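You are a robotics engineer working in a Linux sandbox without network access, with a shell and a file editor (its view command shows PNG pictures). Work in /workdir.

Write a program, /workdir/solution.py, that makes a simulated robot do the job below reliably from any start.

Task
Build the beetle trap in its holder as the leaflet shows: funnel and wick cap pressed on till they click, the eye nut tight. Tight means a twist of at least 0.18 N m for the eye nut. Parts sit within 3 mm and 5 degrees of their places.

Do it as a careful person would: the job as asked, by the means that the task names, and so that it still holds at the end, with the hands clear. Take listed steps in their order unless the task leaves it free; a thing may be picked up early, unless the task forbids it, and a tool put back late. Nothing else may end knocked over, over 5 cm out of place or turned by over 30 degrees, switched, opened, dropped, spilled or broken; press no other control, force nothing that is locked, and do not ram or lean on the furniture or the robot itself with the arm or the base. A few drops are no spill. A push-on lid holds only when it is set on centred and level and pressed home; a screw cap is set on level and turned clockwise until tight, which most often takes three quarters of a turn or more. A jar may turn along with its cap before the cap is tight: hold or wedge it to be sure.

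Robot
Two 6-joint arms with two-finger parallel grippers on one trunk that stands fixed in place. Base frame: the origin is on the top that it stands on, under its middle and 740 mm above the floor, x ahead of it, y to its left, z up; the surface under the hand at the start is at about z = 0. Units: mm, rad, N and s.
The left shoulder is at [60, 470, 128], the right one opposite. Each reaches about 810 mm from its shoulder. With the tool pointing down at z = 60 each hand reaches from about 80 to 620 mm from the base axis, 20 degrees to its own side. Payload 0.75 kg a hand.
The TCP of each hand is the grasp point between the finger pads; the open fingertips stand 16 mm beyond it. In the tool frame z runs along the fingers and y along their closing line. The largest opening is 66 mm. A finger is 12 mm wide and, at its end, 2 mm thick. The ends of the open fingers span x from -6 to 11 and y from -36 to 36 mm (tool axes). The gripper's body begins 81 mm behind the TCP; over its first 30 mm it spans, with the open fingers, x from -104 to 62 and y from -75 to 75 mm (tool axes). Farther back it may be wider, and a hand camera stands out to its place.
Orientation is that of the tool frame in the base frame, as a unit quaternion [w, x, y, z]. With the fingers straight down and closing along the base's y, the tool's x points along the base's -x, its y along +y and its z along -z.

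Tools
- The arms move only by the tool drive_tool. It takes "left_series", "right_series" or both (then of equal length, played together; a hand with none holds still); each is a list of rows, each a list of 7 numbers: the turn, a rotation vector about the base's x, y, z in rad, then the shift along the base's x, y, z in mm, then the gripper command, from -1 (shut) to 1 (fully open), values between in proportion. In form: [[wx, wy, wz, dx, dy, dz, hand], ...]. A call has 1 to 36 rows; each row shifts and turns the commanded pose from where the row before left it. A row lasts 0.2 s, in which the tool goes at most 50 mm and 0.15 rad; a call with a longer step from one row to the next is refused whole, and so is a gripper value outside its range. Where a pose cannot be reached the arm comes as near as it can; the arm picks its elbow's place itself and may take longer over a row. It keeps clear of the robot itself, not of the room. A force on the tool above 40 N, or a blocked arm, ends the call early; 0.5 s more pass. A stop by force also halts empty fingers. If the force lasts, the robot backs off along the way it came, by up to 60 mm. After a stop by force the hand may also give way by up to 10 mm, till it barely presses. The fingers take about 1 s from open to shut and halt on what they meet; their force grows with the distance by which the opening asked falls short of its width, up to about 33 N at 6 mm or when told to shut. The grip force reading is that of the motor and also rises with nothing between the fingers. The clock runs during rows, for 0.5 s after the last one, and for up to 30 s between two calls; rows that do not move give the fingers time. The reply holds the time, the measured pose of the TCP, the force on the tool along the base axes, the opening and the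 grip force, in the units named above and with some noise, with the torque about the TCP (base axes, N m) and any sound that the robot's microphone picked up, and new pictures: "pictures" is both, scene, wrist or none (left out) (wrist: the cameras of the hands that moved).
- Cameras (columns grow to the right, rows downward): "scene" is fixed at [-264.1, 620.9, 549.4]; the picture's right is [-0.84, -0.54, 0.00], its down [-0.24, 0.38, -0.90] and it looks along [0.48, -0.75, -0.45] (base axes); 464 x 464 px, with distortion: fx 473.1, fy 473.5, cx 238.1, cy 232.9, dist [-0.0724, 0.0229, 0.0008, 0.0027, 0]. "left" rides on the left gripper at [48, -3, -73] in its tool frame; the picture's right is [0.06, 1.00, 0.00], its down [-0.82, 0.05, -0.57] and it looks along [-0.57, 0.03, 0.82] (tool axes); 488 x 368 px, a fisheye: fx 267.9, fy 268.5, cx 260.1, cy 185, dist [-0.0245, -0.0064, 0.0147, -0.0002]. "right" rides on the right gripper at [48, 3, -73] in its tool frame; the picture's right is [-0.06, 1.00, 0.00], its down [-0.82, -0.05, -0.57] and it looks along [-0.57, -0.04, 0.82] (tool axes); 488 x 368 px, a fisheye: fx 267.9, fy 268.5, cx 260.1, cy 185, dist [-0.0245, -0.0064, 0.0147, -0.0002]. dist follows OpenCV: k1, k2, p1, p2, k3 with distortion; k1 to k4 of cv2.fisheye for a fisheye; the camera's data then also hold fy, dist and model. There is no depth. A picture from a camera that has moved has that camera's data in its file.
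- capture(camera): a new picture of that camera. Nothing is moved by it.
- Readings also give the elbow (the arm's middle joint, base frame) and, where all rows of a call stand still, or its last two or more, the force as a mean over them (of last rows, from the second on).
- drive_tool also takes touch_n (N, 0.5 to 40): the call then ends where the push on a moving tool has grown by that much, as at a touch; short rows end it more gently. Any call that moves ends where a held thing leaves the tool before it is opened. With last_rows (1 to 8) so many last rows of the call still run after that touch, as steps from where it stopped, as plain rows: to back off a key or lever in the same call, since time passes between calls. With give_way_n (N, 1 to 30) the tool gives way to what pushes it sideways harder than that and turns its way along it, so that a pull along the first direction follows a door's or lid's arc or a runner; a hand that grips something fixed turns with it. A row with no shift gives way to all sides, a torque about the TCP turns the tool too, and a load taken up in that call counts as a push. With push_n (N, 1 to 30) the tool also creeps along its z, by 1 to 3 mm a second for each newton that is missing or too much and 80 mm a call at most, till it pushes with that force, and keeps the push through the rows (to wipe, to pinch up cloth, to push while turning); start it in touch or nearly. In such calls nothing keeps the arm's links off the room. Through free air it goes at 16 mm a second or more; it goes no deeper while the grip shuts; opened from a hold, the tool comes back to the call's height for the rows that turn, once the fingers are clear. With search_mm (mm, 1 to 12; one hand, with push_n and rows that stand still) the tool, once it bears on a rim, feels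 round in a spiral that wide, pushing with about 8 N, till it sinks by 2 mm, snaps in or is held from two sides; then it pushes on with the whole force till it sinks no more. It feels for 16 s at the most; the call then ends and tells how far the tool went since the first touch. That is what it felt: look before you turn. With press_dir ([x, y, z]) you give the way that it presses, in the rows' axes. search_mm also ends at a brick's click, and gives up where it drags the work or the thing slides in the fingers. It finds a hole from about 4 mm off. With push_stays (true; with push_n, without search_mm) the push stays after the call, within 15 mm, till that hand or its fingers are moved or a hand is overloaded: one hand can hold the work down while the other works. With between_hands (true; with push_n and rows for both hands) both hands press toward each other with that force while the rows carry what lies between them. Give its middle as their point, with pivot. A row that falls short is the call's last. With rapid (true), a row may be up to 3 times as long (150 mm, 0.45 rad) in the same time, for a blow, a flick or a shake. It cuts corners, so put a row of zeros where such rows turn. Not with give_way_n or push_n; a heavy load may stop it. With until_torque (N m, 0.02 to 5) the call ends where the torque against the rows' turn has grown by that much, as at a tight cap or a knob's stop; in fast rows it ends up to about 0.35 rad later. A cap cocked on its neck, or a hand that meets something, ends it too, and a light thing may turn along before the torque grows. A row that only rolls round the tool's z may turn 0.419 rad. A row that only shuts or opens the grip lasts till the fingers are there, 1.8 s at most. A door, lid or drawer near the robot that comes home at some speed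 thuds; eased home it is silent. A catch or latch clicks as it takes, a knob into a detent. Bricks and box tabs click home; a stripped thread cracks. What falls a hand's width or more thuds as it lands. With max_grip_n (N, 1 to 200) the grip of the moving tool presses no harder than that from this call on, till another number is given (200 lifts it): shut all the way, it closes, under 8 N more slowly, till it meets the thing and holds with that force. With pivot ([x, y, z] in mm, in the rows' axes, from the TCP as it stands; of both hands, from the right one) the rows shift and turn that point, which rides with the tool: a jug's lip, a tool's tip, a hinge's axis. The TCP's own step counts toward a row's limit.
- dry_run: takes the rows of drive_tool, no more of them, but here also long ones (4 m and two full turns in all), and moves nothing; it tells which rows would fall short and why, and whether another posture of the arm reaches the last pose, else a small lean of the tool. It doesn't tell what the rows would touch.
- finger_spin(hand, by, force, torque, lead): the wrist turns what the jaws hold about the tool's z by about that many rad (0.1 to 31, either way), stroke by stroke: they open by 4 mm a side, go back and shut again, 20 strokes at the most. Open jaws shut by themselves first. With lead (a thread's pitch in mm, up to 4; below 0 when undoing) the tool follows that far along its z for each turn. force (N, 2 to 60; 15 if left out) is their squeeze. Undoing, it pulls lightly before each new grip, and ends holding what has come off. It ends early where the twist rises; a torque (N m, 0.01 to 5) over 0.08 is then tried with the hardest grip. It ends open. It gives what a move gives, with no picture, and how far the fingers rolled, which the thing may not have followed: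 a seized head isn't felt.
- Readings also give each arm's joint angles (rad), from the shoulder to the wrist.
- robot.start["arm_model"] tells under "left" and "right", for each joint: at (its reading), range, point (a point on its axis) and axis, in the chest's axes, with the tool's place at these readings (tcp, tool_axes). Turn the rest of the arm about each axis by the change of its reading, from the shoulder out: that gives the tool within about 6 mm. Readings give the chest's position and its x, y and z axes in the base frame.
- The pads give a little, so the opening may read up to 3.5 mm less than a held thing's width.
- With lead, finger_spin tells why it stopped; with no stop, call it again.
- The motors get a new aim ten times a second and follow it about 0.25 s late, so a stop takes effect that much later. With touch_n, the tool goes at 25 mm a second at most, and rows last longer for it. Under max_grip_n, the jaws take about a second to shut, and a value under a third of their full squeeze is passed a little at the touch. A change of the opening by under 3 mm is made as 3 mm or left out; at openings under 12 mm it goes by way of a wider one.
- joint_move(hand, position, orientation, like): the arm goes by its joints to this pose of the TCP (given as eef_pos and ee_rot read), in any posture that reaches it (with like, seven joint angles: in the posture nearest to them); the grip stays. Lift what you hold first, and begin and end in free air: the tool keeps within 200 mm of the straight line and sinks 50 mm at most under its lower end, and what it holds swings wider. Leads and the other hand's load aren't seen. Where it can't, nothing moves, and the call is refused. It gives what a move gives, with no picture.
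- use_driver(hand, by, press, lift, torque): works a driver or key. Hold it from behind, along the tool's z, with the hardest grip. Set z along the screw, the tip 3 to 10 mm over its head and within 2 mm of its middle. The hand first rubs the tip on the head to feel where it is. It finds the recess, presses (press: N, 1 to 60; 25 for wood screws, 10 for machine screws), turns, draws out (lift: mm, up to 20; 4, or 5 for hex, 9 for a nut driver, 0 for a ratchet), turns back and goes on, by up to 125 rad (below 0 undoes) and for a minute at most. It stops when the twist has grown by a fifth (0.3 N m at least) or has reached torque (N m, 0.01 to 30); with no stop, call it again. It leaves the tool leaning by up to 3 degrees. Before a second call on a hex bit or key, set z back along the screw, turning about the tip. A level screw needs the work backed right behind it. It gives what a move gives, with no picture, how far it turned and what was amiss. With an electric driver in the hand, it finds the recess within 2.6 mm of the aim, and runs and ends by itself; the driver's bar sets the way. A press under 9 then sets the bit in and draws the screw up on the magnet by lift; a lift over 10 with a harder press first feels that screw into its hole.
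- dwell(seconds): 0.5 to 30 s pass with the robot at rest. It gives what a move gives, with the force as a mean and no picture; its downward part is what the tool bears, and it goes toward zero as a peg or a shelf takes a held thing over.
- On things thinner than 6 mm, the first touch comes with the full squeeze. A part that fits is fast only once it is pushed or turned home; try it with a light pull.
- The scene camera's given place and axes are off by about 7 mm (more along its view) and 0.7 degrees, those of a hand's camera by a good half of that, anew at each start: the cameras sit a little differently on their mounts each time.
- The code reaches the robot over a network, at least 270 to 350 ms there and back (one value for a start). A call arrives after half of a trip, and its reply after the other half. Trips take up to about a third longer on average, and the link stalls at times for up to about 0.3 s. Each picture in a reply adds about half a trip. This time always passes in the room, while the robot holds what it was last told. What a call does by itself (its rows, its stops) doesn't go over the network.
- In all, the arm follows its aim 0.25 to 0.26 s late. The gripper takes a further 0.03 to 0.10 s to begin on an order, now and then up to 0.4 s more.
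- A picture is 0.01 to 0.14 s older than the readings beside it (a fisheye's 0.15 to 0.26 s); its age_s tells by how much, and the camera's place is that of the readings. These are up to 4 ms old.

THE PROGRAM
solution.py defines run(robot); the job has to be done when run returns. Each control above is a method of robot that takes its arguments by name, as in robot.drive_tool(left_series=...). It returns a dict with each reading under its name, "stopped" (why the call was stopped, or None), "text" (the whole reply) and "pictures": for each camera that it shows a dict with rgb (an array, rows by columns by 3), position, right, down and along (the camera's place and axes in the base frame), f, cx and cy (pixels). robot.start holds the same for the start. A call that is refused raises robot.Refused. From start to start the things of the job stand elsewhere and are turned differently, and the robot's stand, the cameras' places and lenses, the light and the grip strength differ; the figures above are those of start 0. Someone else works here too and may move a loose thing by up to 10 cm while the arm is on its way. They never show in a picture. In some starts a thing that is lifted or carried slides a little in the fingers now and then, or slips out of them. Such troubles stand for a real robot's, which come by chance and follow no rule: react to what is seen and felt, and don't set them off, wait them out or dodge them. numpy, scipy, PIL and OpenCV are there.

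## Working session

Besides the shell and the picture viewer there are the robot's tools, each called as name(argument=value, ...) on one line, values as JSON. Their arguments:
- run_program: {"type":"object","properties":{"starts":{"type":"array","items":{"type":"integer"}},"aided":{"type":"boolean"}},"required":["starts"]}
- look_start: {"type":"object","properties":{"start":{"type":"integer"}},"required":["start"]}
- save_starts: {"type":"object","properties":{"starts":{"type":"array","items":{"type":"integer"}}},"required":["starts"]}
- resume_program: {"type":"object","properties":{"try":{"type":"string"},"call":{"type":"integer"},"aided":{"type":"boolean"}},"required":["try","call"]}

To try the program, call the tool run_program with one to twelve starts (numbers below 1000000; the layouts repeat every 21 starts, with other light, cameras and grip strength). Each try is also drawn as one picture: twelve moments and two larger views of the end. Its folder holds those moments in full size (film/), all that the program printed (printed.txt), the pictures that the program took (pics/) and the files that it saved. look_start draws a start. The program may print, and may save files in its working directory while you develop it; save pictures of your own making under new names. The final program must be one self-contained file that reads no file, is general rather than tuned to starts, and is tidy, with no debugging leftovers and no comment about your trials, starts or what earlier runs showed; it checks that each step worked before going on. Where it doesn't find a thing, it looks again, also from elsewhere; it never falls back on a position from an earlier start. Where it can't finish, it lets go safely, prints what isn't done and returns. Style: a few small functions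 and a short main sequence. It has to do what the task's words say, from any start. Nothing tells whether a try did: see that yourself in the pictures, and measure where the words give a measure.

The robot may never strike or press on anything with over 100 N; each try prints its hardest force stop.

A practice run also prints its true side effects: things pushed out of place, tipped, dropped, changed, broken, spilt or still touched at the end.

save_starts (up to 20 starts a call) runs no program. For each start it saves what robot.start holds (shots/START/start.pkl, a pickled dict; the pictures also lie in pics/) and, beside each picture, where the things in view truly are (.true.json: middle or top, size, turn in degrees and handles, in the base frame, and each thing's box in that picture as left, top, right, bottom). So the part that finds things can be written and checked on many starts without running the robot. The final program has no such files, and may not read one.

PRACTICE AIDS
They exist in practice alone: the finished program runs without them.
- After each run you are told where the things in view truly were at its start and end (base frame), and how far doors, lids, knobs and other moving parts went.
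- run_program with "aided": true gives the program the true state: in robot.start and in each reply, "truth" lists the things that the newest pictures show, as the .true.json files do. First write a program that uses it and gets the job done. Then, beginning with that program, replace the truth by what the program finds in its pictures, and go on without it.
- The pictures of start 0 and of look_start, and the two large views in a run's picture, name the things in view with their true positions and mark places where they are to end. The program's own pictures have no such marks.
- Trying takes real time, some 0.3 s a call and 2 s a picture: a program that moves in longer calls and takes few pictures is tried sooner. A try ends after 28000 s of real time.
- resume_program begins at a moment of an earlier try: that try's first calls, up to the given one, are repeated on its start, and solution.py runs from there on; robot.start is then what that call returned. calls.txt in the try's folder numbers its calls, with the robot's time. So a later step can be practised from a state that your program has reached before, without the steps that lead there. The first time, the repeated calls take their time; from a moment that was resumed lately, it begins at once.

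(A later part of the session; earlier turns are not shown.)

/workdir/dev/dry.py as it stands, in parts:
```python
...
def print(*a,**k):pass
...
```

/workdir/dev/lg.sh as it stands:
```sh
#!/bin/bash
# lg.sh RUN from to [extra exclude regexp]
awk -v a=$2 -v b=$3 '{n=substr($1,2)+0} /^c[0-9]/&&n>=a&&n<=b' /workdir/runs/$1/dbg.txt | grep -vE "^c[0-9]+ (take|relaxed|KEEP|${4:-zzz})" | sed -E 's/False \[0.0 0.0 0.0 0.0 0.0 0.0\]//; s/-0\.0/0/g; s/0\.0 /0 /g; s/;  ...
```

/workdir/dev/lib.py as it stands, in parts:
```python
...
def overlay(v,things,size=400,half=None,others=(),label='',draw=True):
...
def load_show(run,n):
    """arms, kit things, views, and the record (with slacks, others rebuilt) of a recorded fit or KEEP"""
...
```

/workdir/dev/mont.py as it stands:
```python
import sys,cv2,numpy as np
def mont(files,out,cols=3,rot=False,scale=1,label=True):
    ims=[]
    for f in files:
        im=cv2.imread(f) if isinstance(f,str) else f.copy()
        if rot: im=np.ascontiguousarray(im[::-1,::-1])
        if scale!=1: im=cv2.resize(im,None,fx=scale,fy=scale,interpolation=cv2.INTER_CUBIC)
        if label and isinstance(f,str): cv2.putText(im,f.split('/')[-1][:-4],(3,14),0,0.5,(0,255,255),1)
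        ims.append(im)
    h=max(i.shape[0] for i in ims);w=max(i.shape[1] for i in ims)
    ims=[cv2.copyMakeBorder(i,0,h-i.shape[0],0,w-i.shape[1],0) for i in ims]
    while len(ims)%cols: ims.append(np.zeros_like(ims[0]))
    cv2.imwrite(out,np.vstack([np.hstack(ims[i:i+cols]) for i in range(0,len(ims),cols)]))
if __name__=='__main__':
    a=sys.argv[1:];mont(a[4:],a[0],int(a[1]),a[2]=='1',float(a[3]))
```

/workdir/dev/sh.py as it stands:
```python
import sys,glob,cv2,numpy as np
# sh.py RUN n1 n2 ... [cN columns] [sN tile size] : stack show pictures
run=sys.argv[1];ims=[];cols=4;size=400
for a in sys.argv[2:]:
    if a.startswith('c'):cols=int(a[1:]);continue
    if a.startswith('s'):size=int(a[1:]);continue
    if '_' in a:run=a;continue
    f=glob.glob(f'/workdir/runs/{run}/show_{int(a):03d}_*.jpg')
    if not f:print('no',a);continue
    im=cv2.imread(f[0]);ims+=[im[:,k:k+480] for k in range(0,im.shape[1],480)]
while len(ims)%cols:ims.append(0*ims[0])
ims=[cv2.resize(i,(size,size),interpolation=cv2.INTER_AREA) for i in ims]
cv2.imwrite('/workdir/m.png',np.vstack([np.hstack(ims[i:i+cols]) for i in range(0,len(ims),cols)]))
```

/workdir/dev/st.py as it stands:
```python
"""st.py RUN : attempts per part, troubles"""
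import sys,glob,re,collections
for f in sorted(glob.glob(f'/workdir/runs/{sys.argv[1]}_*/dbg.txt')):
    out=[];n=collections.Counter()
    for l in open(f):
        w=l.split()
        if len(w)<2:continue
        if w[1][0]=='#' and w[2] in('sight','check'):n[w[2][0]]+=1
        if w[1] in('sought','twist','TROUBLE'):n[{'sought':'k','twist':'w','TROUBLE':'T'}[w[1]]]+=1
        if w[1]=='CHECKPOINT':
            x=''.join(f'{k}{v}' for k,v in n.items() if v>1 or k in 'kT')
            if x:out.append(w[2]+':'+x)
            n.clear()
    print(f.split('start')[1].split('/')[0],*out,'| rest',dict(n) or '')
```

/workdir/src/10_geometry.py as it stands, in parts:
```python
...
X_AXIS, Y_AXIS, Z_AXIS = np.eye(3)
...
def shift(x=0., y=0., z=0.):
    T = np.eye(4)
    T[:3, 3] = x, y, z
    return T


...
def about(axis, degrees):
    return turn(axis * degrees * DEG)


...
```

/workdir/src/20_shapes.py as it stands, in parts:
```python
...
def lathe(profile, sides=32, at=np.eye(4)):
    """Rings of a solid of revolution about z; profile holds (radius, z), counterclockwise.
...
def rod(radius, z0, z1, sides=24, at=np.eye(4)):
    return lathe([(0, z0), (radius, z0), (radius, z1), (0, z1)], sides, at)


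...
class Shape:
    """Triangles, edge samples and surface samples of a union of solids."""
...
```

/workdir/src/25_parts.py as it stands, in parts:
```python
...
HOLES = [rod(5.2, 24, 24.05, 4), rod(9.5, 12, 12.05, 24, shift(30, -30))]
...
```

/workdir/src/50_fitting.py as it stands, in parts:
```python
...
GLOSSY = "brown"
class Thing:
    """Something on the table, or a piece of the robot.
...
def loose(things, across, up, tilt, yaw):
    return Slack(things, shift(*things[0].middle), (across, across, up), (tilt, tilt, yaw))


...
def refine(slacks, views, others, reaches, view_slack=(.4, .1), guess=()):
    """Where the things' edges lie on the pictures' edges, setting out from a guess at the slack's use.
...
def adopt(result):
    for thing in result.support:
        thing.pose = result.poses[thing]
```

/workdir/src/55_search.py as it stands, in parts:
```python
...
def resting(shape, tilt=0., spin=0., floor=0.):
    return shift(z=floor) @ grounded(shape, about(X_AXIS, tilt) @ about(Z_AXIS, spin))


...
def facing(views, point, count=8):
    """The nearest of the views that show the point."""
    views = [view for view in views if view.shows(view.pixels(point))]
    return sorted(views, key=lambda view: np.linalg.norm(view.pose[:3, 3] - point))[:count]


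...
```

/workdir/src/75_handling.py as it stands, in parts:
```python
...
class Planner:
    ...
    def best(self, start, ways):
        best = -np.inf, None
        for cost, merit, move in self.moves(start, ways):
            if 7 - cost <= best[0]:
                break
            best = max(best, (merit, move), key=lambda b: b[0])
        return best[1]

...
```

run_program(starts=[46,63,64,65,70,71,72,73,74,75,76,77], aided=true)

```text
start 46: the program ran to its end; ended at 1925 s after 598 calls; force stops 0; side effects: none; picture: runs/050_start46/film.png
truly, at the start (base frame, mm): catch jar middle [150.0, -62.0, 38.0], turned -49.0 degrees; drain strainer middle [391.0, -234.0, 29.0], turned 94.0 degrees; trap fin middle [308.0, 172.0, 70.0], turned -27.0 degrees; trap fin middle [287.0, 132.0, 70.0], turned -27.0 degrees; trap fin middle [267.0, 91.0, 70.0], turned -27.0 degrees; trap fin middle [247.0, 51.0, 70.0], turned -27.0 degrees; trap roof middle [356.0, -613.0, 12.0], turned 30.0 degrees; lure vial middle [409.0, 54.0, 30.0], turned -53.0 degrees; trap funnel middle [16.0, -216.0, 77.0], turned 156.0 degrees; eye nut middle [331.0, -328.0, 8.0], turned 71.0 degrees; wick cap middle [409.0, -359.0, 10.0], turned 132.0 degrees; trap leaflet middle [589.0, -197.0, 133.0], turned -100.0 degrees; fin rack middle [256.0, 122.0, 22.0], turned -117.0 degrees
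truly, at the end (base frame, mm): catch jar middle [290.0, -139.0, 46.0], turned -90.0 degrees; trap fin middle [290.0, -180.0, 179.0], turned -90.0 degrees; trap fin middle [250.0, -139.0, 179.0], turned 180.0 degrees; trap fin middle [291.0, -100.0, 179.0], turned 89.0 degrees; trap fin middle [330.0, -140.0, 179.0], turned -1.0 degrees; trap roof middle [290.0, -139.0, 247.0], turned -91.0 degrees; lure vial middle [260.0, -168.0, 237.0], turned -48.0 degrees; trap funnel middle [290.0, -140.0, 174.0], turned 179.0 degrees; eye nut middle [290.0, -140.0, 284.0], turned -169.0 degrees; wick cap middle [260.0, -168.0, 267.0], turned -127.0 degrees; fin rack middle [255.0, 121.0, 22.0], turned -117.0 degrees
the cap is not to be seen; trying again
The trap is built.

start 63: the program ran to its end; ended at 1687 s after 552 calls; force stops 0; side effects: none; picture: runs/050_start63/film.png
truly, at the start (base frame, mm): catch jar middle [63.0, 135.0, 38.0], turned 152.0 degrees; drain strainer middle [400.0, 70.0, 29.0], turned 140.0 degrees; trap fin middle [269.0, 228.0, 70.0], turned -9.0 degrees; trap fin middle [261.0, 183.0, 70.0], turned -9.0 degrees; trap fin middle [254.0, 139.0, 70.0], turned -9.0 degrees; trap fin middle [247.0, 94.0, 70.0], turned -9.0 degrees; trap roof middle [361.0, -419.0, 12.0], turned 63.0 degrees; lure vial middle [365.0, 201.0, 30.0], turned -74.0 degrees; trap funnel middle [372.0, -161.0, 77.0], turned 162.0 degrees; eye nut middle [265.0, -270.0, 8.0], turned -174.0 degrees; wick cap middle [201.0, -330.0, 10.0], turned -147.0 degrees; fin rack middle [234.0, 165.0, 22.0], turned -99.0 degrees; trap leaflet middle [624.0, -81.0, 133.0], turned -90.0 degrees
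truly, at the end (base frame, mm): catch jar middle [290.0, -40.0, 46.0], turned -1.0 degrees; trap fin middle [289.0, -80.0, 179.0], turned -91.0 degrees; trap fin middle [250.0, -39.0, 179.0], turned 179.0 degrees; trap fin middle [290.0, 0.0, 179.0], turned 89.0 degrees; trap fin middle [330.0, -41.0, 179.0], turned -1.0 degrees; trap roof middle [290.0, -40.0, 247.0], turned -91.0 degrees; lure vial middle [259.0, -70.0, 237.0], turned 19.0 degrees; trap funnel middle [290.0, -40.0, 174.0], turned -91.0 degrees; eye nut middle [290.0, -40.0, 284.0], turned -166.0 degrees; wick cap middle [259.0, -70.0, 267.0], turned 161.0 degrees; fin rack middle [234.0, 166.0, 22.0], turned -100.0 degrees
The trap is built.

start 64: the program ran to its end; ended at 1645 s after 517 calls; force stops 0; side effects: none; picture: runs/050_start64/film.png
truly, at the start (base frame, mm): catch jar middle [341.0, 88.0, 38.0], turned 120.0 degrees; drain strainer middle [244.0, 20.0, 29.0], turned 43.0 degrees; trap fin middle [192.0, 272.0, 70.0], turned 17.0 degrees; trap fin middle [205.0, 228.0, 70.0], turned 17.0 degrees; trap fin middle [218.0, 185.0, 70.0], turned 17.0 degrees; trap fin middle [231.0, 142.0, 70.0], turned 17.0 degrees; trap roof middle [359.0, -546.0, 12.0], turned -149.0 degrees; lure vial middle [89.0, -76.0, 30.0], turned -81.0 degrees; trap funnel middle [248.0, -216.0, 77.0], turned 25.0 degrees; eye nut middle [-32.0, -315.0, 8.0], turned -123.0 degrees; wick cap middle [232.0, -385.0, 10.0], turned 23.0 degrees; trap leaflet middle [482.0, -185.0, 133.0], turned -85.0 degrees; fin rack middle [188.0, 200.0, 22.0], turned -73.0 degrees
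truly, at the end (base frame, mm): catch jar middle [240.0, -90.0, 46.0], turned 89.0 degrees; drain strainer middle [240.0, -90.0, 41.0], turned 89.0 degrees; trap fin middle [240.0, -130.0, 179.0], turned -91.0 degrees; trap fin middle [200.0, -89.0, 179.0], turned 179.0 degrees; trap fin middle [241.0, -50.0, 179.0], turned 89.0 degrees; trap fin middle [280.0, -90.0, 179.0], turned -1.0 degrees; trap roof middle [240.0, -90.0, 247.0], turned -91.0 degrees; lure vial middle [210.0, -120.0, 237.0], turned 113.0 degrees; trap funnel middle [240.0, -90.0, 174.0], turned -1.0 degrees; eye nut middle [240.0, -90.0, 284.0], turned 131.0 degrees; wick cap middle [210.0, -120.0, 267.0], turned -18.0 degrees; fin rack middle [190.0, 196.0, 22.0], turned -74.0 degrees; trap leaflet middle [482.0, -185.0, 133.0], turned -85.0 degrees
The trap is built.

start 65: the program ran to its end; ended at 1673 s after 532 calls; force stops 0; side effects: none; picture: runs/050_start65/film.png
truly, at the start (base frame, mm): catch jar middle [174.0, -129.0, 38.0], turned 69.0 degrees; drain strainer middle [359.0, 244.0, 29.0], turned -9.0 degrees; trap fin middle [331.0, 122.0, 70.0], turned 2.0 degrees; trap fin middle [332.0, 77.0, 70.0], turned 2.0 degrees; trap fin middle [334.0, 32.0, 70.0], turned 2.0 degrees; trap fin middle [335.0, -13.0, 70.0], turned 2.0 degrees; trap roof middle [304.0, -524.0, 12.0], turned -41.0 degrees; lure vial middle [105.0, -19.0, 30.0], turned -98.0 degrees; trap funnel middle [290.0, -310.0, 99.0], turned -90.0 degrees; eye nut middle [467.0, -287.0, 8.0], turned 43.0 degrees; wick cap middle [163.0, -321.0, 10.0], turned 110.0 degrees
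truly, at the end (base frame, mm): catch jar middle [291.0, -139.0, 46.0], turned 90.0 degrees; trap fin middle [290.0, -179.0, 179.0], turned -90.0 degrees; trap fin middle [250.0, -139.0, 179.0], turned 180.0 degrees; trap fin middle [291.0, -101.0, 179.0], turned 89.0 degrees; trap fin middle [330.0, -140.0, 179.0], turned -1.0 degrees; trap roof middle [290.0, -140.0, 247.0], turned -91.0 degrees; lure vial middle [259.0, -169.0, 237.0], turned -19.0 degrees; trap funnel middle [290.0, -139.0, 174.0], turned 180.0 degrees; eye nut middle [290.0, -139.0, 284.0], turned -170.0 degrees; wick cap middle [259.0, -169.0, 267.0], turned -123.0 degrees
The trap is built.

start 70: the program ran to its end; ended at 1902 s after 587 calls; force stops 0; side effects: none; picture: runs/050_start70/film.png
truly, at the start (base frame, mm): catch jar middle [405.0, 216.0, 38.0], turned -41.0 degrees; drain strainer middle [354.0, -201.0, 29.0], turned -22.0 degrees; trap fin middle [183.0, 207.0, 70.0], turned -12.0 degrees; trap fin middle [174.0, 162.0, 70.0], turned -12.0 degrees; trap fin middle [165.0, 118.0, 70.0], turned -12.0 degrees; trap fin middle [156.0, 74.0, 70.0], turned -12.0 degrees; trap roof middle [362.0, -457.0, 12.0], turned 93.0 degrees; lure vial middle [288.0, 104.0, 30.0], turned 103.0 degrees; trap funnel middle [229.0, -210.0, 77.0], turned 7.0 degrees; eye nut middle [369.0, -71.0, 8.0], turned 172.0 degrees; wick cap middle [185.0, -103.0, 10.0], turned 69.0 degrees; trap leaflet middle [601.0, -154.0, 133.0], turned -86.0 degrees; fin rack middle [146.0, 145.0, 22.0], turned -102.0 degrees
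truly, at the end (base frame, mm): catch jar middle [290.0, -40.0, 46.0], turned -1.0 degrees; drain strainer middle [290.0, -40.0, 41.0], turned -2.0 degrees; trap fin middle [290.0, -80.0, 179.0], turned -90.0 degrees; trap fin middle [250.0, -39.0, 179.0], turned 179.0 degrees; trap fin middle [291.0, 0.0, 179.0], turned 89.0 degrees; trap fin middle [330.0, -40.0, 179.0], turned -1.0 degrees; trap roof middle [291.0, -40.0, 247.0], turned -90.0 degrees; lure vial middle [261.0, -70.0, 237.0], turned 178.0 degrees; trap funnel middle [290.0, -40.0, 174.0], turned -91.0 degrees; eye nut middle [290.0, -40.0, 284.0], turned -167.0 degrees; wick cap middle [261.0, -70.0, 267.0], turned -26.0 degrees; fin rack middle [146.0, 145.0, 22.0], turned -102.0 degrees
The trap is built.

start 71: the program ran to its end; ended at 1778 s after 532 calls; force stops 0; side effects: none; picture: runs/050_start71/film.png
truly, at the start (base frame, mm): catch jar middle [423.0, -52.0, 38.0], turned 56.0 degrees; drain strainer middle [410.0, 158.0, 29.0], turned -168.0 degrees; trap fin middle [241.0, 198.0, 70.0], turned 15.0 degrees; trap fin middle [252.0, 154.0, 70.0], turned 15.0 degrees; trap fin middle [264.0, 110.0, 70.0], turned 15.0 degrees; trap fin middle [275.0, 67.0, 70.0], turned 15.0 degrees; trap roof middle [340.0, -486.0, 12.0], turned -162.0 degrees; lure vial middle [156.0, -83.0, 30.0], turned -160.0 degrees; trap funnel middle [197.0, -283.0, 77.0], turned -76.0 degrees; eye nut middle [51.0, -299.0, 8.0], turned 80.0 degrees; wick cap middle [181.0, -400.0, 10.0], turned 101.0 degrees; trap leaflet middle [609.0, -192.0, 133.0], turned -100.0 degrees
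truly, at the end (base frame, mm): catch jar middle [290.0, -140.0, 46.0], turned 0.0 degrees; trap fin middle [290.0, -180.0, 179.0], turned -90.0 degrees; trap fin middle [250.0, -139.0, 179.0], turned 179.0 degrees; trap fin middle [290.0, -101.0, 179.0], turned 90.0 degrees; trap fin middle [330.0, -140.0, 179.0], turned -1.0 degrees; trap roof middle [290.0, -140.0, 247.0], turned -92.0 degrees; lure vial middle [259.0, -170.0, 237.0], turned 67.0 degrees; trap funnel middle [290.0, -140.0, 174.0], turned 0.0 degrees; eye nut middle [290.0, -140.0, 284.0], turned -137.0 degrees; wick cap middle [259.0, -170.0, 267.0], turned -90.0 degrees; fin rack middle [235.0, 126.0, 22.0], turned -76.0 degrees
The trap is built.

start 72: the program ran to its end; ended at 1915 s after 607 calls; force stops 0; side effects: none; picture: runs/050_start72/film.png
truly, at the start (base frame, mm): catch jar middle [190.0, -19.0, 38.0], turned -56.0 degrees; drain strainer middle [429.0, -190.0, 29.0], turned -130.0 degrees; trap fin middle [432.0, 127.0, 70.0], turned -34.0 degrees; trap fin middle [408.0, 89.0, 70.0], turned -34.0 degrees; trap fin middle [383.0, 52.0, 70.0], turned -34.0 degrees; trap fin middle [358.0, 14.0, 70.0], turned -34.0 degrees; trap roof middle [262.0, -488.0, 12.0], turned 71.0 degrees; lure vial middle [144.0, 227.0, 30.0], turned 122.0 degrees; trap funnel middle [106.0, -222.0, 77.0], turned 3.0 degrees; eye nut middle [268.0, -320.0, 8.0], turned 0.0 degrees; wick cap middle [234.0, -237.0, 10.0], turned 151.0 degrees; fin rack middle [375.0, 83.0, 22.0], turned -124.0 degrees
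truly, at the end (base frame, mm): catch jar middle [290.0, -140.0, 46.0], turned -91.0 degrees; drain strainer middle [289.0, -139.0, 41.0], turned -90.0 degrees; trap fin middle [290.0, -180.0, 179.0], turned -91.0 degrees; trap fin middle [250.0, -139.0, 179.0], turned 180.0 degrees; trap fin middle [291.0, -101.0, 179.0], turned 89.0 degrees; trap fin middle [330.0, -141.0, 179.0], turned -1.0 degrees; trap roof middle [290.0, -140.0, 247.0], turned -91.0 degrees; lure vial middle [259.0, -170.0, 237.0], turned 59.0 degrees; trap funnel middle [290.0, -140.0, 174.0], turned -1.0 degrees; eye nut middle [290.0, -140.0, 284.0], turned -171.0 degrees; wick cap middle [259.0, -170.0, 267.0], turned 127.0 degrees
the roof slipped out of the hand; trying again
The trap is built.

start 73: the program ran to its end; ended at 2118 s after 652 calls; force stops 0; side effects: none; picture: runs/050_start73/film.png
truly, at the start (base frame, mm): catch jar middle [403.0, 284.0, 38.0], turned 170.0 degrees; drain strainer middle [182.0, -33.0, 29.0], turned 134.0 degrees; trap fin middle [203.0, 228.0, 70.0], turned -11.0 degrees; trap fin middle [195.0, 183.0, 70.0], turned -11.0 degrees; trap fin middle [187.0, 139.0, 70.0], turned -11.0 degrees; trap fin middle [178.0, 95.0, 70.0], turned -11.0 degrees; trap roof middle [333.0, -397.0, 12.0], turned -74.0 degrees; lure vial middle [274.0, -47.0, 38.0], turned 29.0 degrees; trap funnel middle [248.0, -158.0, 78.0], turned 165.0 degrees; eye nut middle [111.0, -331.0, 8.0], turned -114.0 degrees; wick cap middle [166.0, -185.0, 10.0], turned 132.0 degrees; fin rack middle [167.0, 166.0, 22.0], turned -101.0 degrees; trap leaflet middle [613.0, -19.0, 133.0], turned -86.0 degrees
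truly, at the end (base frame, mm): catch jar middle [290.0, -40.0, 46.0], turned -91.0 degrees; trap fin middle [290.0, -80.0, 179.0], turned -91.0 degrees; trap fin middle [250.0, -39.0, 179.0], turned 179.0 degrees; trap fin middle [291.0, 0.0, 179.0], turned 89.0 degrees; trap fin middle [330.0, -40.0, 179.0], turned 0.0 degrees; trap roof middle [290.0, -40.0, 247.0], turned -91.0 degrees; lure vial middle [260.0, -70.0, 237.0], turned -15.0 degrees; trap funnel middle [290.0, -40.0, 174.0], turned -91.0 degrees; eye nut middle [290.0, -40.0, 284.0], turned 161.0 degrees; wick cap middle [260.0, -70.0, 267.0], turned -116.0 degrees; fin rack middle [167.0, 166.0, 22.0], turned -100.0 degrees
the nut slipped out of the hand; trying again
The trap is built.

start 74: the program ran to its end; ended at 1967 s after 601 calls; force stops 0; side effects: none; picture: runs/050_start74/film.png
truly, at the start (base frame, mm): catch jar middle [320.0, -213.0, 38.0], turned -121.0 degrees; drain strainer middle [333.0, -43.0, 29.0], turned 116.0 degrees; trap fin middle [71.0, 257.0, 70.0], turned 19.0 degrees; trap fin middle [86.0, 214.0, 70.0], turned 19.0 degrees; trap fin middle [100.0, 172.0, 70.0], turned 19.0 degrees; trap fin middle [115.0, 129.0, 70.0], turned 19.0 degrees; trap roof middle [403.0, -478.0, 12.0], turned 161.0 degrees; lure vial middle [173.0, 24.0, 30.0], turned -137.0 degrees; trap funnel middle [87.0, -159.0, 99.0], turned -88.0 degrees; eye nut middle [112.0, -311.0, 8.0], turned -111.0 degrees; wick cap middle [151.0, -608.0, 10.0], turned 42.0 degrees
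truly, at the end (base frame, mm): catch jar middle [190.0, -140.0, 46.0], turned 89.0 degrees; drain strainer middle [190.0, -140.0, 41.0], turned 0.0 degrees; trap fin middle [190.0, -180.0, 179.0], turned -90.0 degrees; trap fin middle [150.0, -139.0, 179.0], turned 179.0 degrees; trap fin middle [191.0, -100.0, 179.0], turned 89.0 degrees; trap fin middle [230.0, -140.0, 179.0], turned -1.0 degrees; trap roof middle [191.0, -140.0, 247.0], turned -91.0 degrees; lure vial middle [160.0, -170.0, 237.0], turned -6.0 degrees; trap funnel middle [190.0, -140.0, 174.0], turned 179.0 degrees; eye nut middle [190.0, -140.0, 284.0], turned -165.0 degrees; wick cap middle [160.0, -170.0, 267.0], turned -178.0 degrees; fin rack middle [71.0, 185.0, 22.0], turned -71.0 degrees
the funnel is not where it was; trying again
the hand missed the nut; trying again
the hand missed the nut; trying again
the hand missed the nut; trying again
The trap is built.

start 75: the program ran to its end; ended at 2094 s after 640 calls; force stops 0; side effects: none; picture: runs/050_start75/film.png
truly, at the start (base frame, mm): catch jar middle [171.0, -14.0, 38.0], turned -132.0 degrees; drain strainer middle [358.0, -42.0, 29.0], turned -78.0 degrees; trap fin middle [292.0, 236.0, 70.0], turned 1.0 degrees; trap fin middle [293.0, 191.0, 70.0], turned 1.0 degrees; trap fin middle [294.0, 146.0, 70.0], turned 1.0 degrees; trap fin middle [295.0, 101.0, 70.0], turned 1.0 degrees; trap roof middle [257.0, -511.0, 12.0], turned -175.0 degrees; lure vial middle [162.0, 126.0, 30.0], turned 93.0 degrees; trap funnel middle [317.0, -256.0, 77.0], turned -29.0 degrees; eye nut middle [91.0, -50.0, 8.0], turned 2.0 degrees; wick cap middle [104.0, -354.0, 10.0], turned 86.0 degrees;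 trap leaflet middle [514.0, -193.0, 133.0], turned -90.0 degrees; fin rack middle [270.0, 168.0, 22.0], turned -89.0 degrees
truly, at the end (base frame, mm): catch jar middle [191.0, -139.0, 46.0], turned 180.0 degrees; trap fin middle [191.0, -179.0, 179.0], turned -91.0 degrees; trap fin middle [151.0, -139.0, 179.0], turned 179.0 degrees; trap fin middle [191.0, -99.0, 179.0], turned 89.0 degrees; trap fin middle [231.0, -140.0, 179.0], turned -1.0 degrees; trap roof middle [191.0, -140.0, 247.0], turned -91.0 degrees; lure vial middle [160.0, -170.0, 237.0], turned 46.0 degrees; trap funnel middle [191.0, -139.0, 174.0], turned -1.0 degrees; eye nut middle [191.0, -139.0, 284.0], turned 10.0 degrees; wick cap middle [160.0, -170.0, 267.0], turned -91.0 degrees; fin rack middle [270.0, 167.0, 22.0], turned -89.0 degrees; trap leaflet middle [514.0, -193.0, 133.0], turned -90.0 degrees
the vial is not where it was; trying again
The trap is built.

start 76: the program ran to its end; ended at 1645 s after 537 calls; force stops 0; side effects: none; picture: runs/050_start76/film.png
truly, at the start (base frame, mm): catch jar middle [216.0, -6.0, 38.0], turned -110.0 degrees; drain strainer middle [172.0, 75.0, 29.0], turned -157.0 degrees; trap fin middle [398.0, 209.0, 70.0], turned 20.0 degrees; trap fin middle [413.0, 166.0, 70.0], turned 20.0 degrees; trap fin middle [428.0, 124.0, 70.0], turned 20.0 degrees; trap fin middle [443.0, 81.0, 70.0], turned 20.0 degrees; trap roof middle [360.0, -620.0, 12.0], turned -17.0 degrees; lure vial middle [294.0, -34.0, 30.0], turned -57.0 degrees; trap funnel middle [69.0, -239.0, 77.0], turned 126.0 degrees; eye nut middle [223.0, -489.0, 8.0], turned -5.0 degrees; wick cap middle [313.0, -397.0, 10.0], turned 97.0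 degrees; trap leaflet middle [616.0, -219.0, 133.0], turned -104.0 degrees; fin rack middle [398.0, 137.0, 22.0], turned -70.0 degrees
truly, at the end (base frame, mm): catch jar middle [290.0, -140.0, 46.0], turned -180.0 degrees; trap fin middle [290.0, -178.0, 179.0], turned -90.0 degrees; trap fin middle [250.0, -139.0, 179.0], turned 180.0 degrees; trap fin middle [290.0, -100.0, 179.0], turned 90.0 degrees; trap fin middle [328.0, -140.0, 179.0], turned 0.0 degrees; trap roof middle [438.0, -215.0, 12.0], turned -102.0 degrees; lure vial middle [294.0, -34.0, 30.0], turned -57.0 degrees; trap funnel middle [290.0, -140.0, 174.0], turned 180.0 degrees; eye nut middle [223.0, -489.0, 8.0], turned -5.0 degrees; wick cap middle [313.0, -397.0, 10.0], turned 97.0 degrees; fin rack middle [398.0, 136.0, 22.0], turned -71.0 degrees
the hand missed the strainer; trying again
the strainer is not where it was; trying again
the roof slipped out of the hand; trying again
the hand missed the roof; trying again
the hand missed the roof; trying again
the hand missed the roof; trying again
the hand missed the roof; trying again
the hand missed the roof; trying again
the hand missed the roof; trying again
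the hand missed the roof
Stopped: giving up
Not fitted: roof, nut, vial, cap

start 77: the program ran to its end; ended at 1754 s after 547 calls; force stops 0; side effects: none; picture: runs/050_start77/film.png
truly, at the start (base frame, mm): catch jar middle [170.0, -232.0, 38.0], turned 29.0 degrees; drain strainer middle [117.0, 182.0, 29.0], turned -24.0 degrees; trap fin middle [319.0, 197.0, 70.0], turned 1.0 degrees; trap fin middle [320.0, 152.0, 70.0], turned 1.0 degrees; trap fin middle [321.0, 107.0, 70.0], turned 1.0 degrees; trap fin middle [322.0, 62.0, 70.0], turned 1.0 degrees; trap roof middle [253.0, -531.0, 12.0], turned -13.0 degrees; lure vial middle [461.0, -30.0, 30.0], turned 15.0 degrees; trap funnel middle [414.0, -166.0, 77.0], turned 69.0 degrees; eye nut middle [243.0, -337.0, 8.0], turned 94.0 degrees; wick cap middle [388.0, -347.0, 10.0], turned 70.0 degrees; fin rack middle [297.0, 129.0, 22.0], turned -89.0 degrees
truly, at the end (base frame, mm): catch jar middle [290.0, -140.0, 46.0], turned -1.0 degrees; trap fin middle [290.0, -180.0, 179.0], turned -91.0 degrees; trap fin middle [250.0, -140.0, 179.0], turned 179.0 degrees; trap fin middle [291.0, -100.0, 179.0], turned 90.0 degrees; trap fin middle [330.0, -140.0, 179.0], turned -1.0 degrees; trap roof middle [290.0, -139.0, 247.0], turned -91.0 degrees; lure vial middle [260.0, -169.0, 237.0], turned -56.0 degrees; trap funnel middle [290.0, -140.0, 174.0], turned 179.0 degrees; eye nut middle [290.0, -140.0, 284.0], turned 68.0 degrees; wick cap middle [260.0, -169.0, 267.0], turned -158.0 degrees; fin rack middle [297.0, 124.0, 22.0], turned -89.0 degrees
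The trap is built.
```

```bash
cd /workdir && export OMP_NUM_THREADS=1 OPENBLAS_NUM_THREADS=1 && python dev/st.py 050; n=$(grep "CHECKPOINT fin4" runs/050_start76/dbg.txt | cut -d' ' -f1 | tr -d c); dev/lg.sh 050_start76 $n 600 | cut -c1-150 | head -40; echo; grep -B5 -A1 "TROUBLE the hand missed the nut" runs/050_start74/dbg.txt | cut -c1-170
```

```text
46 nut:c2w10 cap:T1 | rest 
63 nut:c2w11 | rest 
64 nut:c2w10 | rest 
65 nut:c2w10 | rest 
70 jar:s3 strainer:s3 nut:c2w11 | rest 
71 nut:c2w10 | rest 
72 roof:T1 nut:c2w10 cap:s3 | rest 
73 nut:T1c2w10 | rest 
74 funnel:T1 nut:T3c2w10 | rest 
75 nut:s3c2w10 vial:T1 | rest 
76 strainer:T2 | rest {'T': 8}
77 nut:c2w10 cap:c2 | rest 
c386 #29 check fin 4 75 63 72 60 81 [0.2 -0.5 -0.7 0.2 -0.2 0] E<-5 1 -2 t0 y1> E<-6 1 -2 t0 y-0> 0s
c386 measured fin 4 [-0.4 0 -0.6 -0.1 0.3 -0.2]
c386 CHECKPOINT fin4 t=1187 real=2162 cpu=204
c386 moves roof ('right', 0)
c390 #30 recheck roof 79 [-0.1 -0.7 0.4 -0.2 -0.2 0.1] E<-7 2 -1 t0 y-0> 0s
c395 grip roof 30.90 32.00 33.50
c398 STOPPED stopped in row 7 (right hand): the held thing left the tool
c398 SOUND heard: thud
c398 TROUBLE the roof slipped out of the hand
c447 #32 shows_at roof 9 [-0.5 0.2 -0.4 -0.4 0.6 -0.1] E<-89 21 286 t-174 y0> 0s
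c447 find roof 0.49 [432.3 -212.4 2.0] 0.63
c447 moves roof ('right', 0)
c449 #33 recheck roof 45 [1.0 0.2 0.6 0.5 -0.3 -2.7] E<-5 3 3 t-180 y0> 1s
c454 grip roof 0.00 32.00 24.80
c456 TROUBLE the hand missed the roof
c459 moves roof ('right', 0)
c461 #34 recheck roof 62 [-1.2 0.9 0.1 0 -0.1 1.9] E<-6 3 3 t-180 y0> 0s
c466 grip roof 0.00 32.00 23.10
c468 TROUBLE the hand missed the roof
c472 moves roof ('right', 10)
c474 #35 recheck roof 69 [-1.1 -1.5 -0.1 -0.2 -0.9 2.7] E<-7 2 3 t-179 y0> 0s
c479 grip roof 0.00 32.00 25.70
c481 TROUBLE the hand missed the roof
c484 moves roof ('right', 10)
c486 #36 recheck roof 65 [-0.2 -0.3 0.1 -0.3 -0.5 0.3] E<-7 2 3 t-179 y0> 0s
c491 grip roof 0.00 32.00 25.60
c493 TROUBLE the hand missed the roof
c497 moves roof ('right', 10)
c499 #37 recheck roof 45 [1.6 1.6 -0.7 -1.3 1.0 -4.3] E<-5 3 3 t-178 y0> 1s
c504 grip roof 0.00 32.00 23.80
c506 TROUBLE the hand missed the roof
c510 moves roof ('right', 10)
c512 #38 recheck roof 56 [-0.9 -2.0 0.4 -0.2 0.1 -21.4] E<-6 1 3 t-178 y0> 1s
c517 grip roof 0.00 32.00 25.20
c519 TROUBLE the hand missed the roof
c523 moves roof ('right', 20)
c525 #39 recheck roof 59 [2.1 4.2 1.1 1.0 -1.0 -6.8] E<-4 6 4 t-179 y0> 1s
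c530 grip roof 0.00 32.00 25.10
c532 TROUBLE the hand missed the roof
c532 Traceback (most recent call last):

c398 CHECKPOINT roof t=1180 real=2180 cpu=189
c398 moves nut ('right', 80)
c401 #32 recheck nut 70 [0.4 0.6 -0.5 -1.1 0.4 -0.9] E<0 2 0 t-0 y0> 0s
c404 REACH an: row 3 (row 3: the arm would meet the robot's body; short by 6.0 mm and 0.0 rad)
c404 grip nut 32.90 20.00 0.20
c406 TROUBLE the hand missed the nut
c410 moves nut ('right', 80)
c413 #33 recheck nut 62 [-0.8 -0.9 -0.7 16.0 -6.6 5.8] E<-1 1 -1 t0 y0> 1s
c416 REACH an: row 3 (row 3: the arm would meet the robot's body; short by 4.0 mm and 0.0 rad)
c416 grip nut 32.90 20.00 0.10
c418 TROUBLE the hand missed the nut
c423 moves nut ('right', 80)
c426 #34 recheck nut 73 [1.7 0.9 -0.1 -11.5 3.7 -4.6] E<1 2 -1 t1 y0> 0s
c430 REACH an: row 2 (row 2: the arm would meet the robot's body; short by 4.0 mm and 0.0 rad)
c430 grip nut 32.90 20.00 0.00
c432 TROUBLE the hand missed the nut
c436 moves nut ('right', 50)
```

```bash
cd /workdir && export OMP_NUM_THREADS=1 OPENBLAS_NUM_THREADS=1 && python dev/sh.py 050_start76 33 35 37 39 && cp m.png m1.png; grep -h "slipped" runs/0[345]*/dbg.txt | awk '{print $4}' | sort | uniq -c; grep -l "slipped" runs/0[345]*/dbg.txt | cut -d/ -f2 | tr '\n' ' '; ls -d runs/04[1689]_* runs/050_* | wc -l; for f in $(grep -l "slipped" runs/0[345]*/dbg.txt); do echo $f; grep -B4 "slipped" $f | grep -v "take\|TROUBLE" | cut -c1-90; done
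```

```text
      5 fin
      1 funnel
      4 nut
      4 roof
033_start29 041_start54 046_start118 047_start45 047_start46 047_start48 047_start50 047_start51 048_start46 048_start57 049_start67 050_start72 050_start73 050_start76 60
runs/033_start29/dbg.txt
c148 #10 recheck funnel 75 [0.4 -0.4 0.3 0.3 -0.2 -0.2] E<-4 -3 -0 t-0 y0> 0s
c153 grip funnel 20.50 20.60 32.80
c155 STOPPED stopped in row 5 (right hand): the held thing left the tool; the commanded po
runs/041_start54/dbg.txt
c394 #33 recheck nut 69 [3.9 -0.8 -1.4 7.8 15.5 -0.4] E<-1 4 -2 t4 y0> 0s
c399 grip nut 18.90 20.00 30.10
c400 STOPPED stopped in row 6 (left hand): the held thing left the tool; the commanded pos
runs/046_start118/dbg.txt
c346 #28 recheck roof 87 [0.2 0.7 -0.7 -0.4 -0.2 -0.8] E<-6 3 -1 t0 y-0> 0s
c351 grip roof 31.00 32.00 33.50
c353 STOPPED stopped in row 5 (right hand): the held thing left the tool; the commanded po
runs/047_start45/dbg.txt
c59 #2 recheck fin 2 79 82 79 86 54 [0.4 0.2 0.3 -0.1 0.1 0.1] E<3 -3 -1 t0 y-0> E<2 -3 -1
c64 grip fin 2 1.80 3.00 32.50
c65 DROP fin 2 [306.6 134.8 116.0]
runs/047_start46/dbg.txt
c60 #2 recheck fin 3 64 68 66 61 46 [-0.2 -0.1 -0.1 0.1 -0.2 0.0] E<1 1 -1 t0 y1> E<1 1 -1
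c65 grip fin 3 1.80 3.00 32.70
c67 DROP fin 3 [292.0 128.4 141.1]
runs/047_start48/dbg.txt
c59 #2 recheck fin 1 47 80 84 75 59 [-0.1 -0.3 1.0 0.1 0.3 -0.2] E<1 -1 -0 t0 y-0> E<0 -0 
c64 grip fin 1 1.80 3.00 32.70
c65 DROP fin 1 [390.9 44.3 119.4]
runs/047_start50/dbg.txt
c65 grip fin 3 1.80 3.00 32.70
c67 DROP fin 3 [275.6 156.6 165.4]
c68 SOUND heard: thud
runs/047_start51/dbg.txt
c59 #2 recheck fin 4 73 87 72 68 54 [1.2 0.7 0.2 0.4 0.1 0.2] E<-0 2 -1 t0 y1> E<-1 1 -1 t
c64 grip fin 4 1.70 3.00 32.80
c65 DROP fin 4 [432.0 126.5 115.8]
runs/048_start46/dbg.txt
c359 #28 recheck nut 77 [-1.9 0.2 -0.5 0.1 -0.0 -0.2] E<2 3 -0 t-0 y0> 0s
c364 grip nut 17.40 20.00 32.90
c365 STOPPED stopped in row 7 (right hand): the held thing left the tool; the commanded po
runs/048_start57/dbg.txt
c59 #2 recheck nut 68 [-0.4 -0.6 -0.2 0.9 0.0 -0.0] E<3 -0 0 t-1 y0> 0s
c64 grip nut 18.50 20.00 33.20
c65 STOPPED stopped in row 7 (right hand): the held thing left the tool; the commanded pos
runs/049_start67/dbg.txt
c330 grip roof 31.00 32.00 33.10
c332 STOPPED stopped in row 9 (right hand): the held thing left the tool; the commanded po
c332 SOUND heard: thud
runs/050_start72/dbg.txt
c336 #27 recheck roof 80 [-0.8 0.1 0.3 -0.3 -0.2 0.1] E<-2 2 0 t0 y-0> 0s
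c341 grip roof 31.00 32.00 32.90
c343 STOPPED stopped in row 4 (right hand): the held thing left the tool; the commanded po
runs/050_start73/dbg.txt
c389 #32 recheck nut 61 [0.1 0.3 -0.3 0.2 -0.2 -0.8] E<2 -1 0 t-1 y0> 1s
c394 grip nut 18.80 20.00 33.30
c395 STOPPED stopped in row 7 (right hand): the held thing left the tool; the commanded po
runs/050_start76/dbg.txt
c395 grip roof 30.90 32.00 33.50
c398 STOPPED stopped in row 7 (right hand): the held thing left the tool; the commanded po
c398 SOUND heard: thud
```

View /workdir/m1.png

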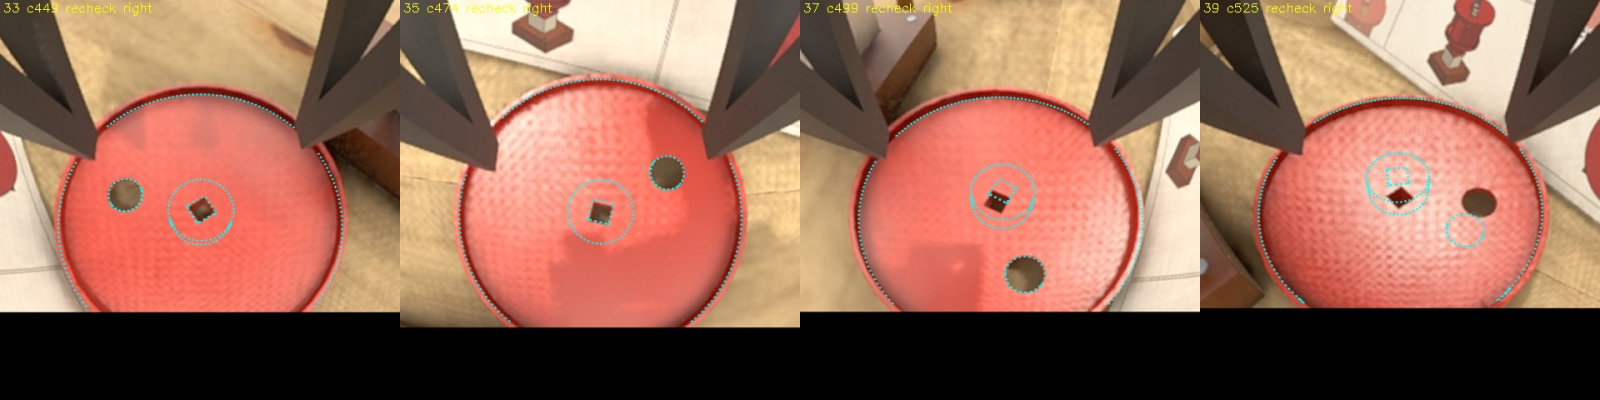

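```bash
cd /workdir/dev && export OMP_NUM_THREADS=1 OPENBLAS_NUM_THREADS=1 && cat > e5.py <<'E'
from lib import *
arms,things,views,d=load_show('050_start76',31)
for n in (33,34,35,36,37,38,39):
    v=load_show('050_start76',n)[2][0];v.arm=arms[1];views.append(v)
c=np.array([432,-212,12.]);V=facing(views,c,12)
def shape(ri,zu):
    return Shape([lathe([(0,zu),(ri,zu),(ri,0),(78.7,0),(78.7,12),(16,12),(16,24),(0,24)],48),*HOLES,rod(5.2,zu-.05,zu,4),rod(9.5,zu-.05,zu,24,shift(30,-30))],2.5)
S=shape(74.7,6);best=None
for yaw in range(0,360,10):
    t=Thing('r',S,'red',shift(*c[:2])@about(Z_AXIS,yaw)@resting(S,180));r=refine([loose([t],3,1,1,5)],V[:5],[],(6,4,3,2))
    if best is None or r.score>best[0]:best=r.score,r.poses[t]
for ri in (73.5,74.5,75.5):
    o=[]
    for zu in (4,5,6,7,8,9):
        t=Thing('r',shape(ri,zu),GLOSSY,best[1]);r=refine([loose([t],3,1,1,5)],V,[],(4,3,2,2));o.append('%d:%d/%.1f'%(zu,r.score,r.poses[t][2,3]))
    print(ri,*o)
t=Thing('r',shape(74.7,6),'red',best[1]);r=refine([loose([t],3,1,1,5)],V,[],(4,3,2,2));adopt(r)
for v in V:v.pose=r.poses[v]
cv2.imwrite('/workdir/m.png',np.hstack([overlay(v,[t],520) for v in (V[0],V[4],V[8])]))
E
python e5.py
```

```text
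73.5 4:611/22.9 5:645/23.7 6:691/24.5 7:673/24.8 8:627/25.1 9:543/25.0
74.5 4:697/22.8 5:835/23.0 6:951/23.4 7:994/23.9 8:900/24.2 9:771/24.1
75.5 4:698/22.4 5:811/22.0 6:983/22.0 7:1077/22.3 8:1066/22.7 9:936/22.9
```

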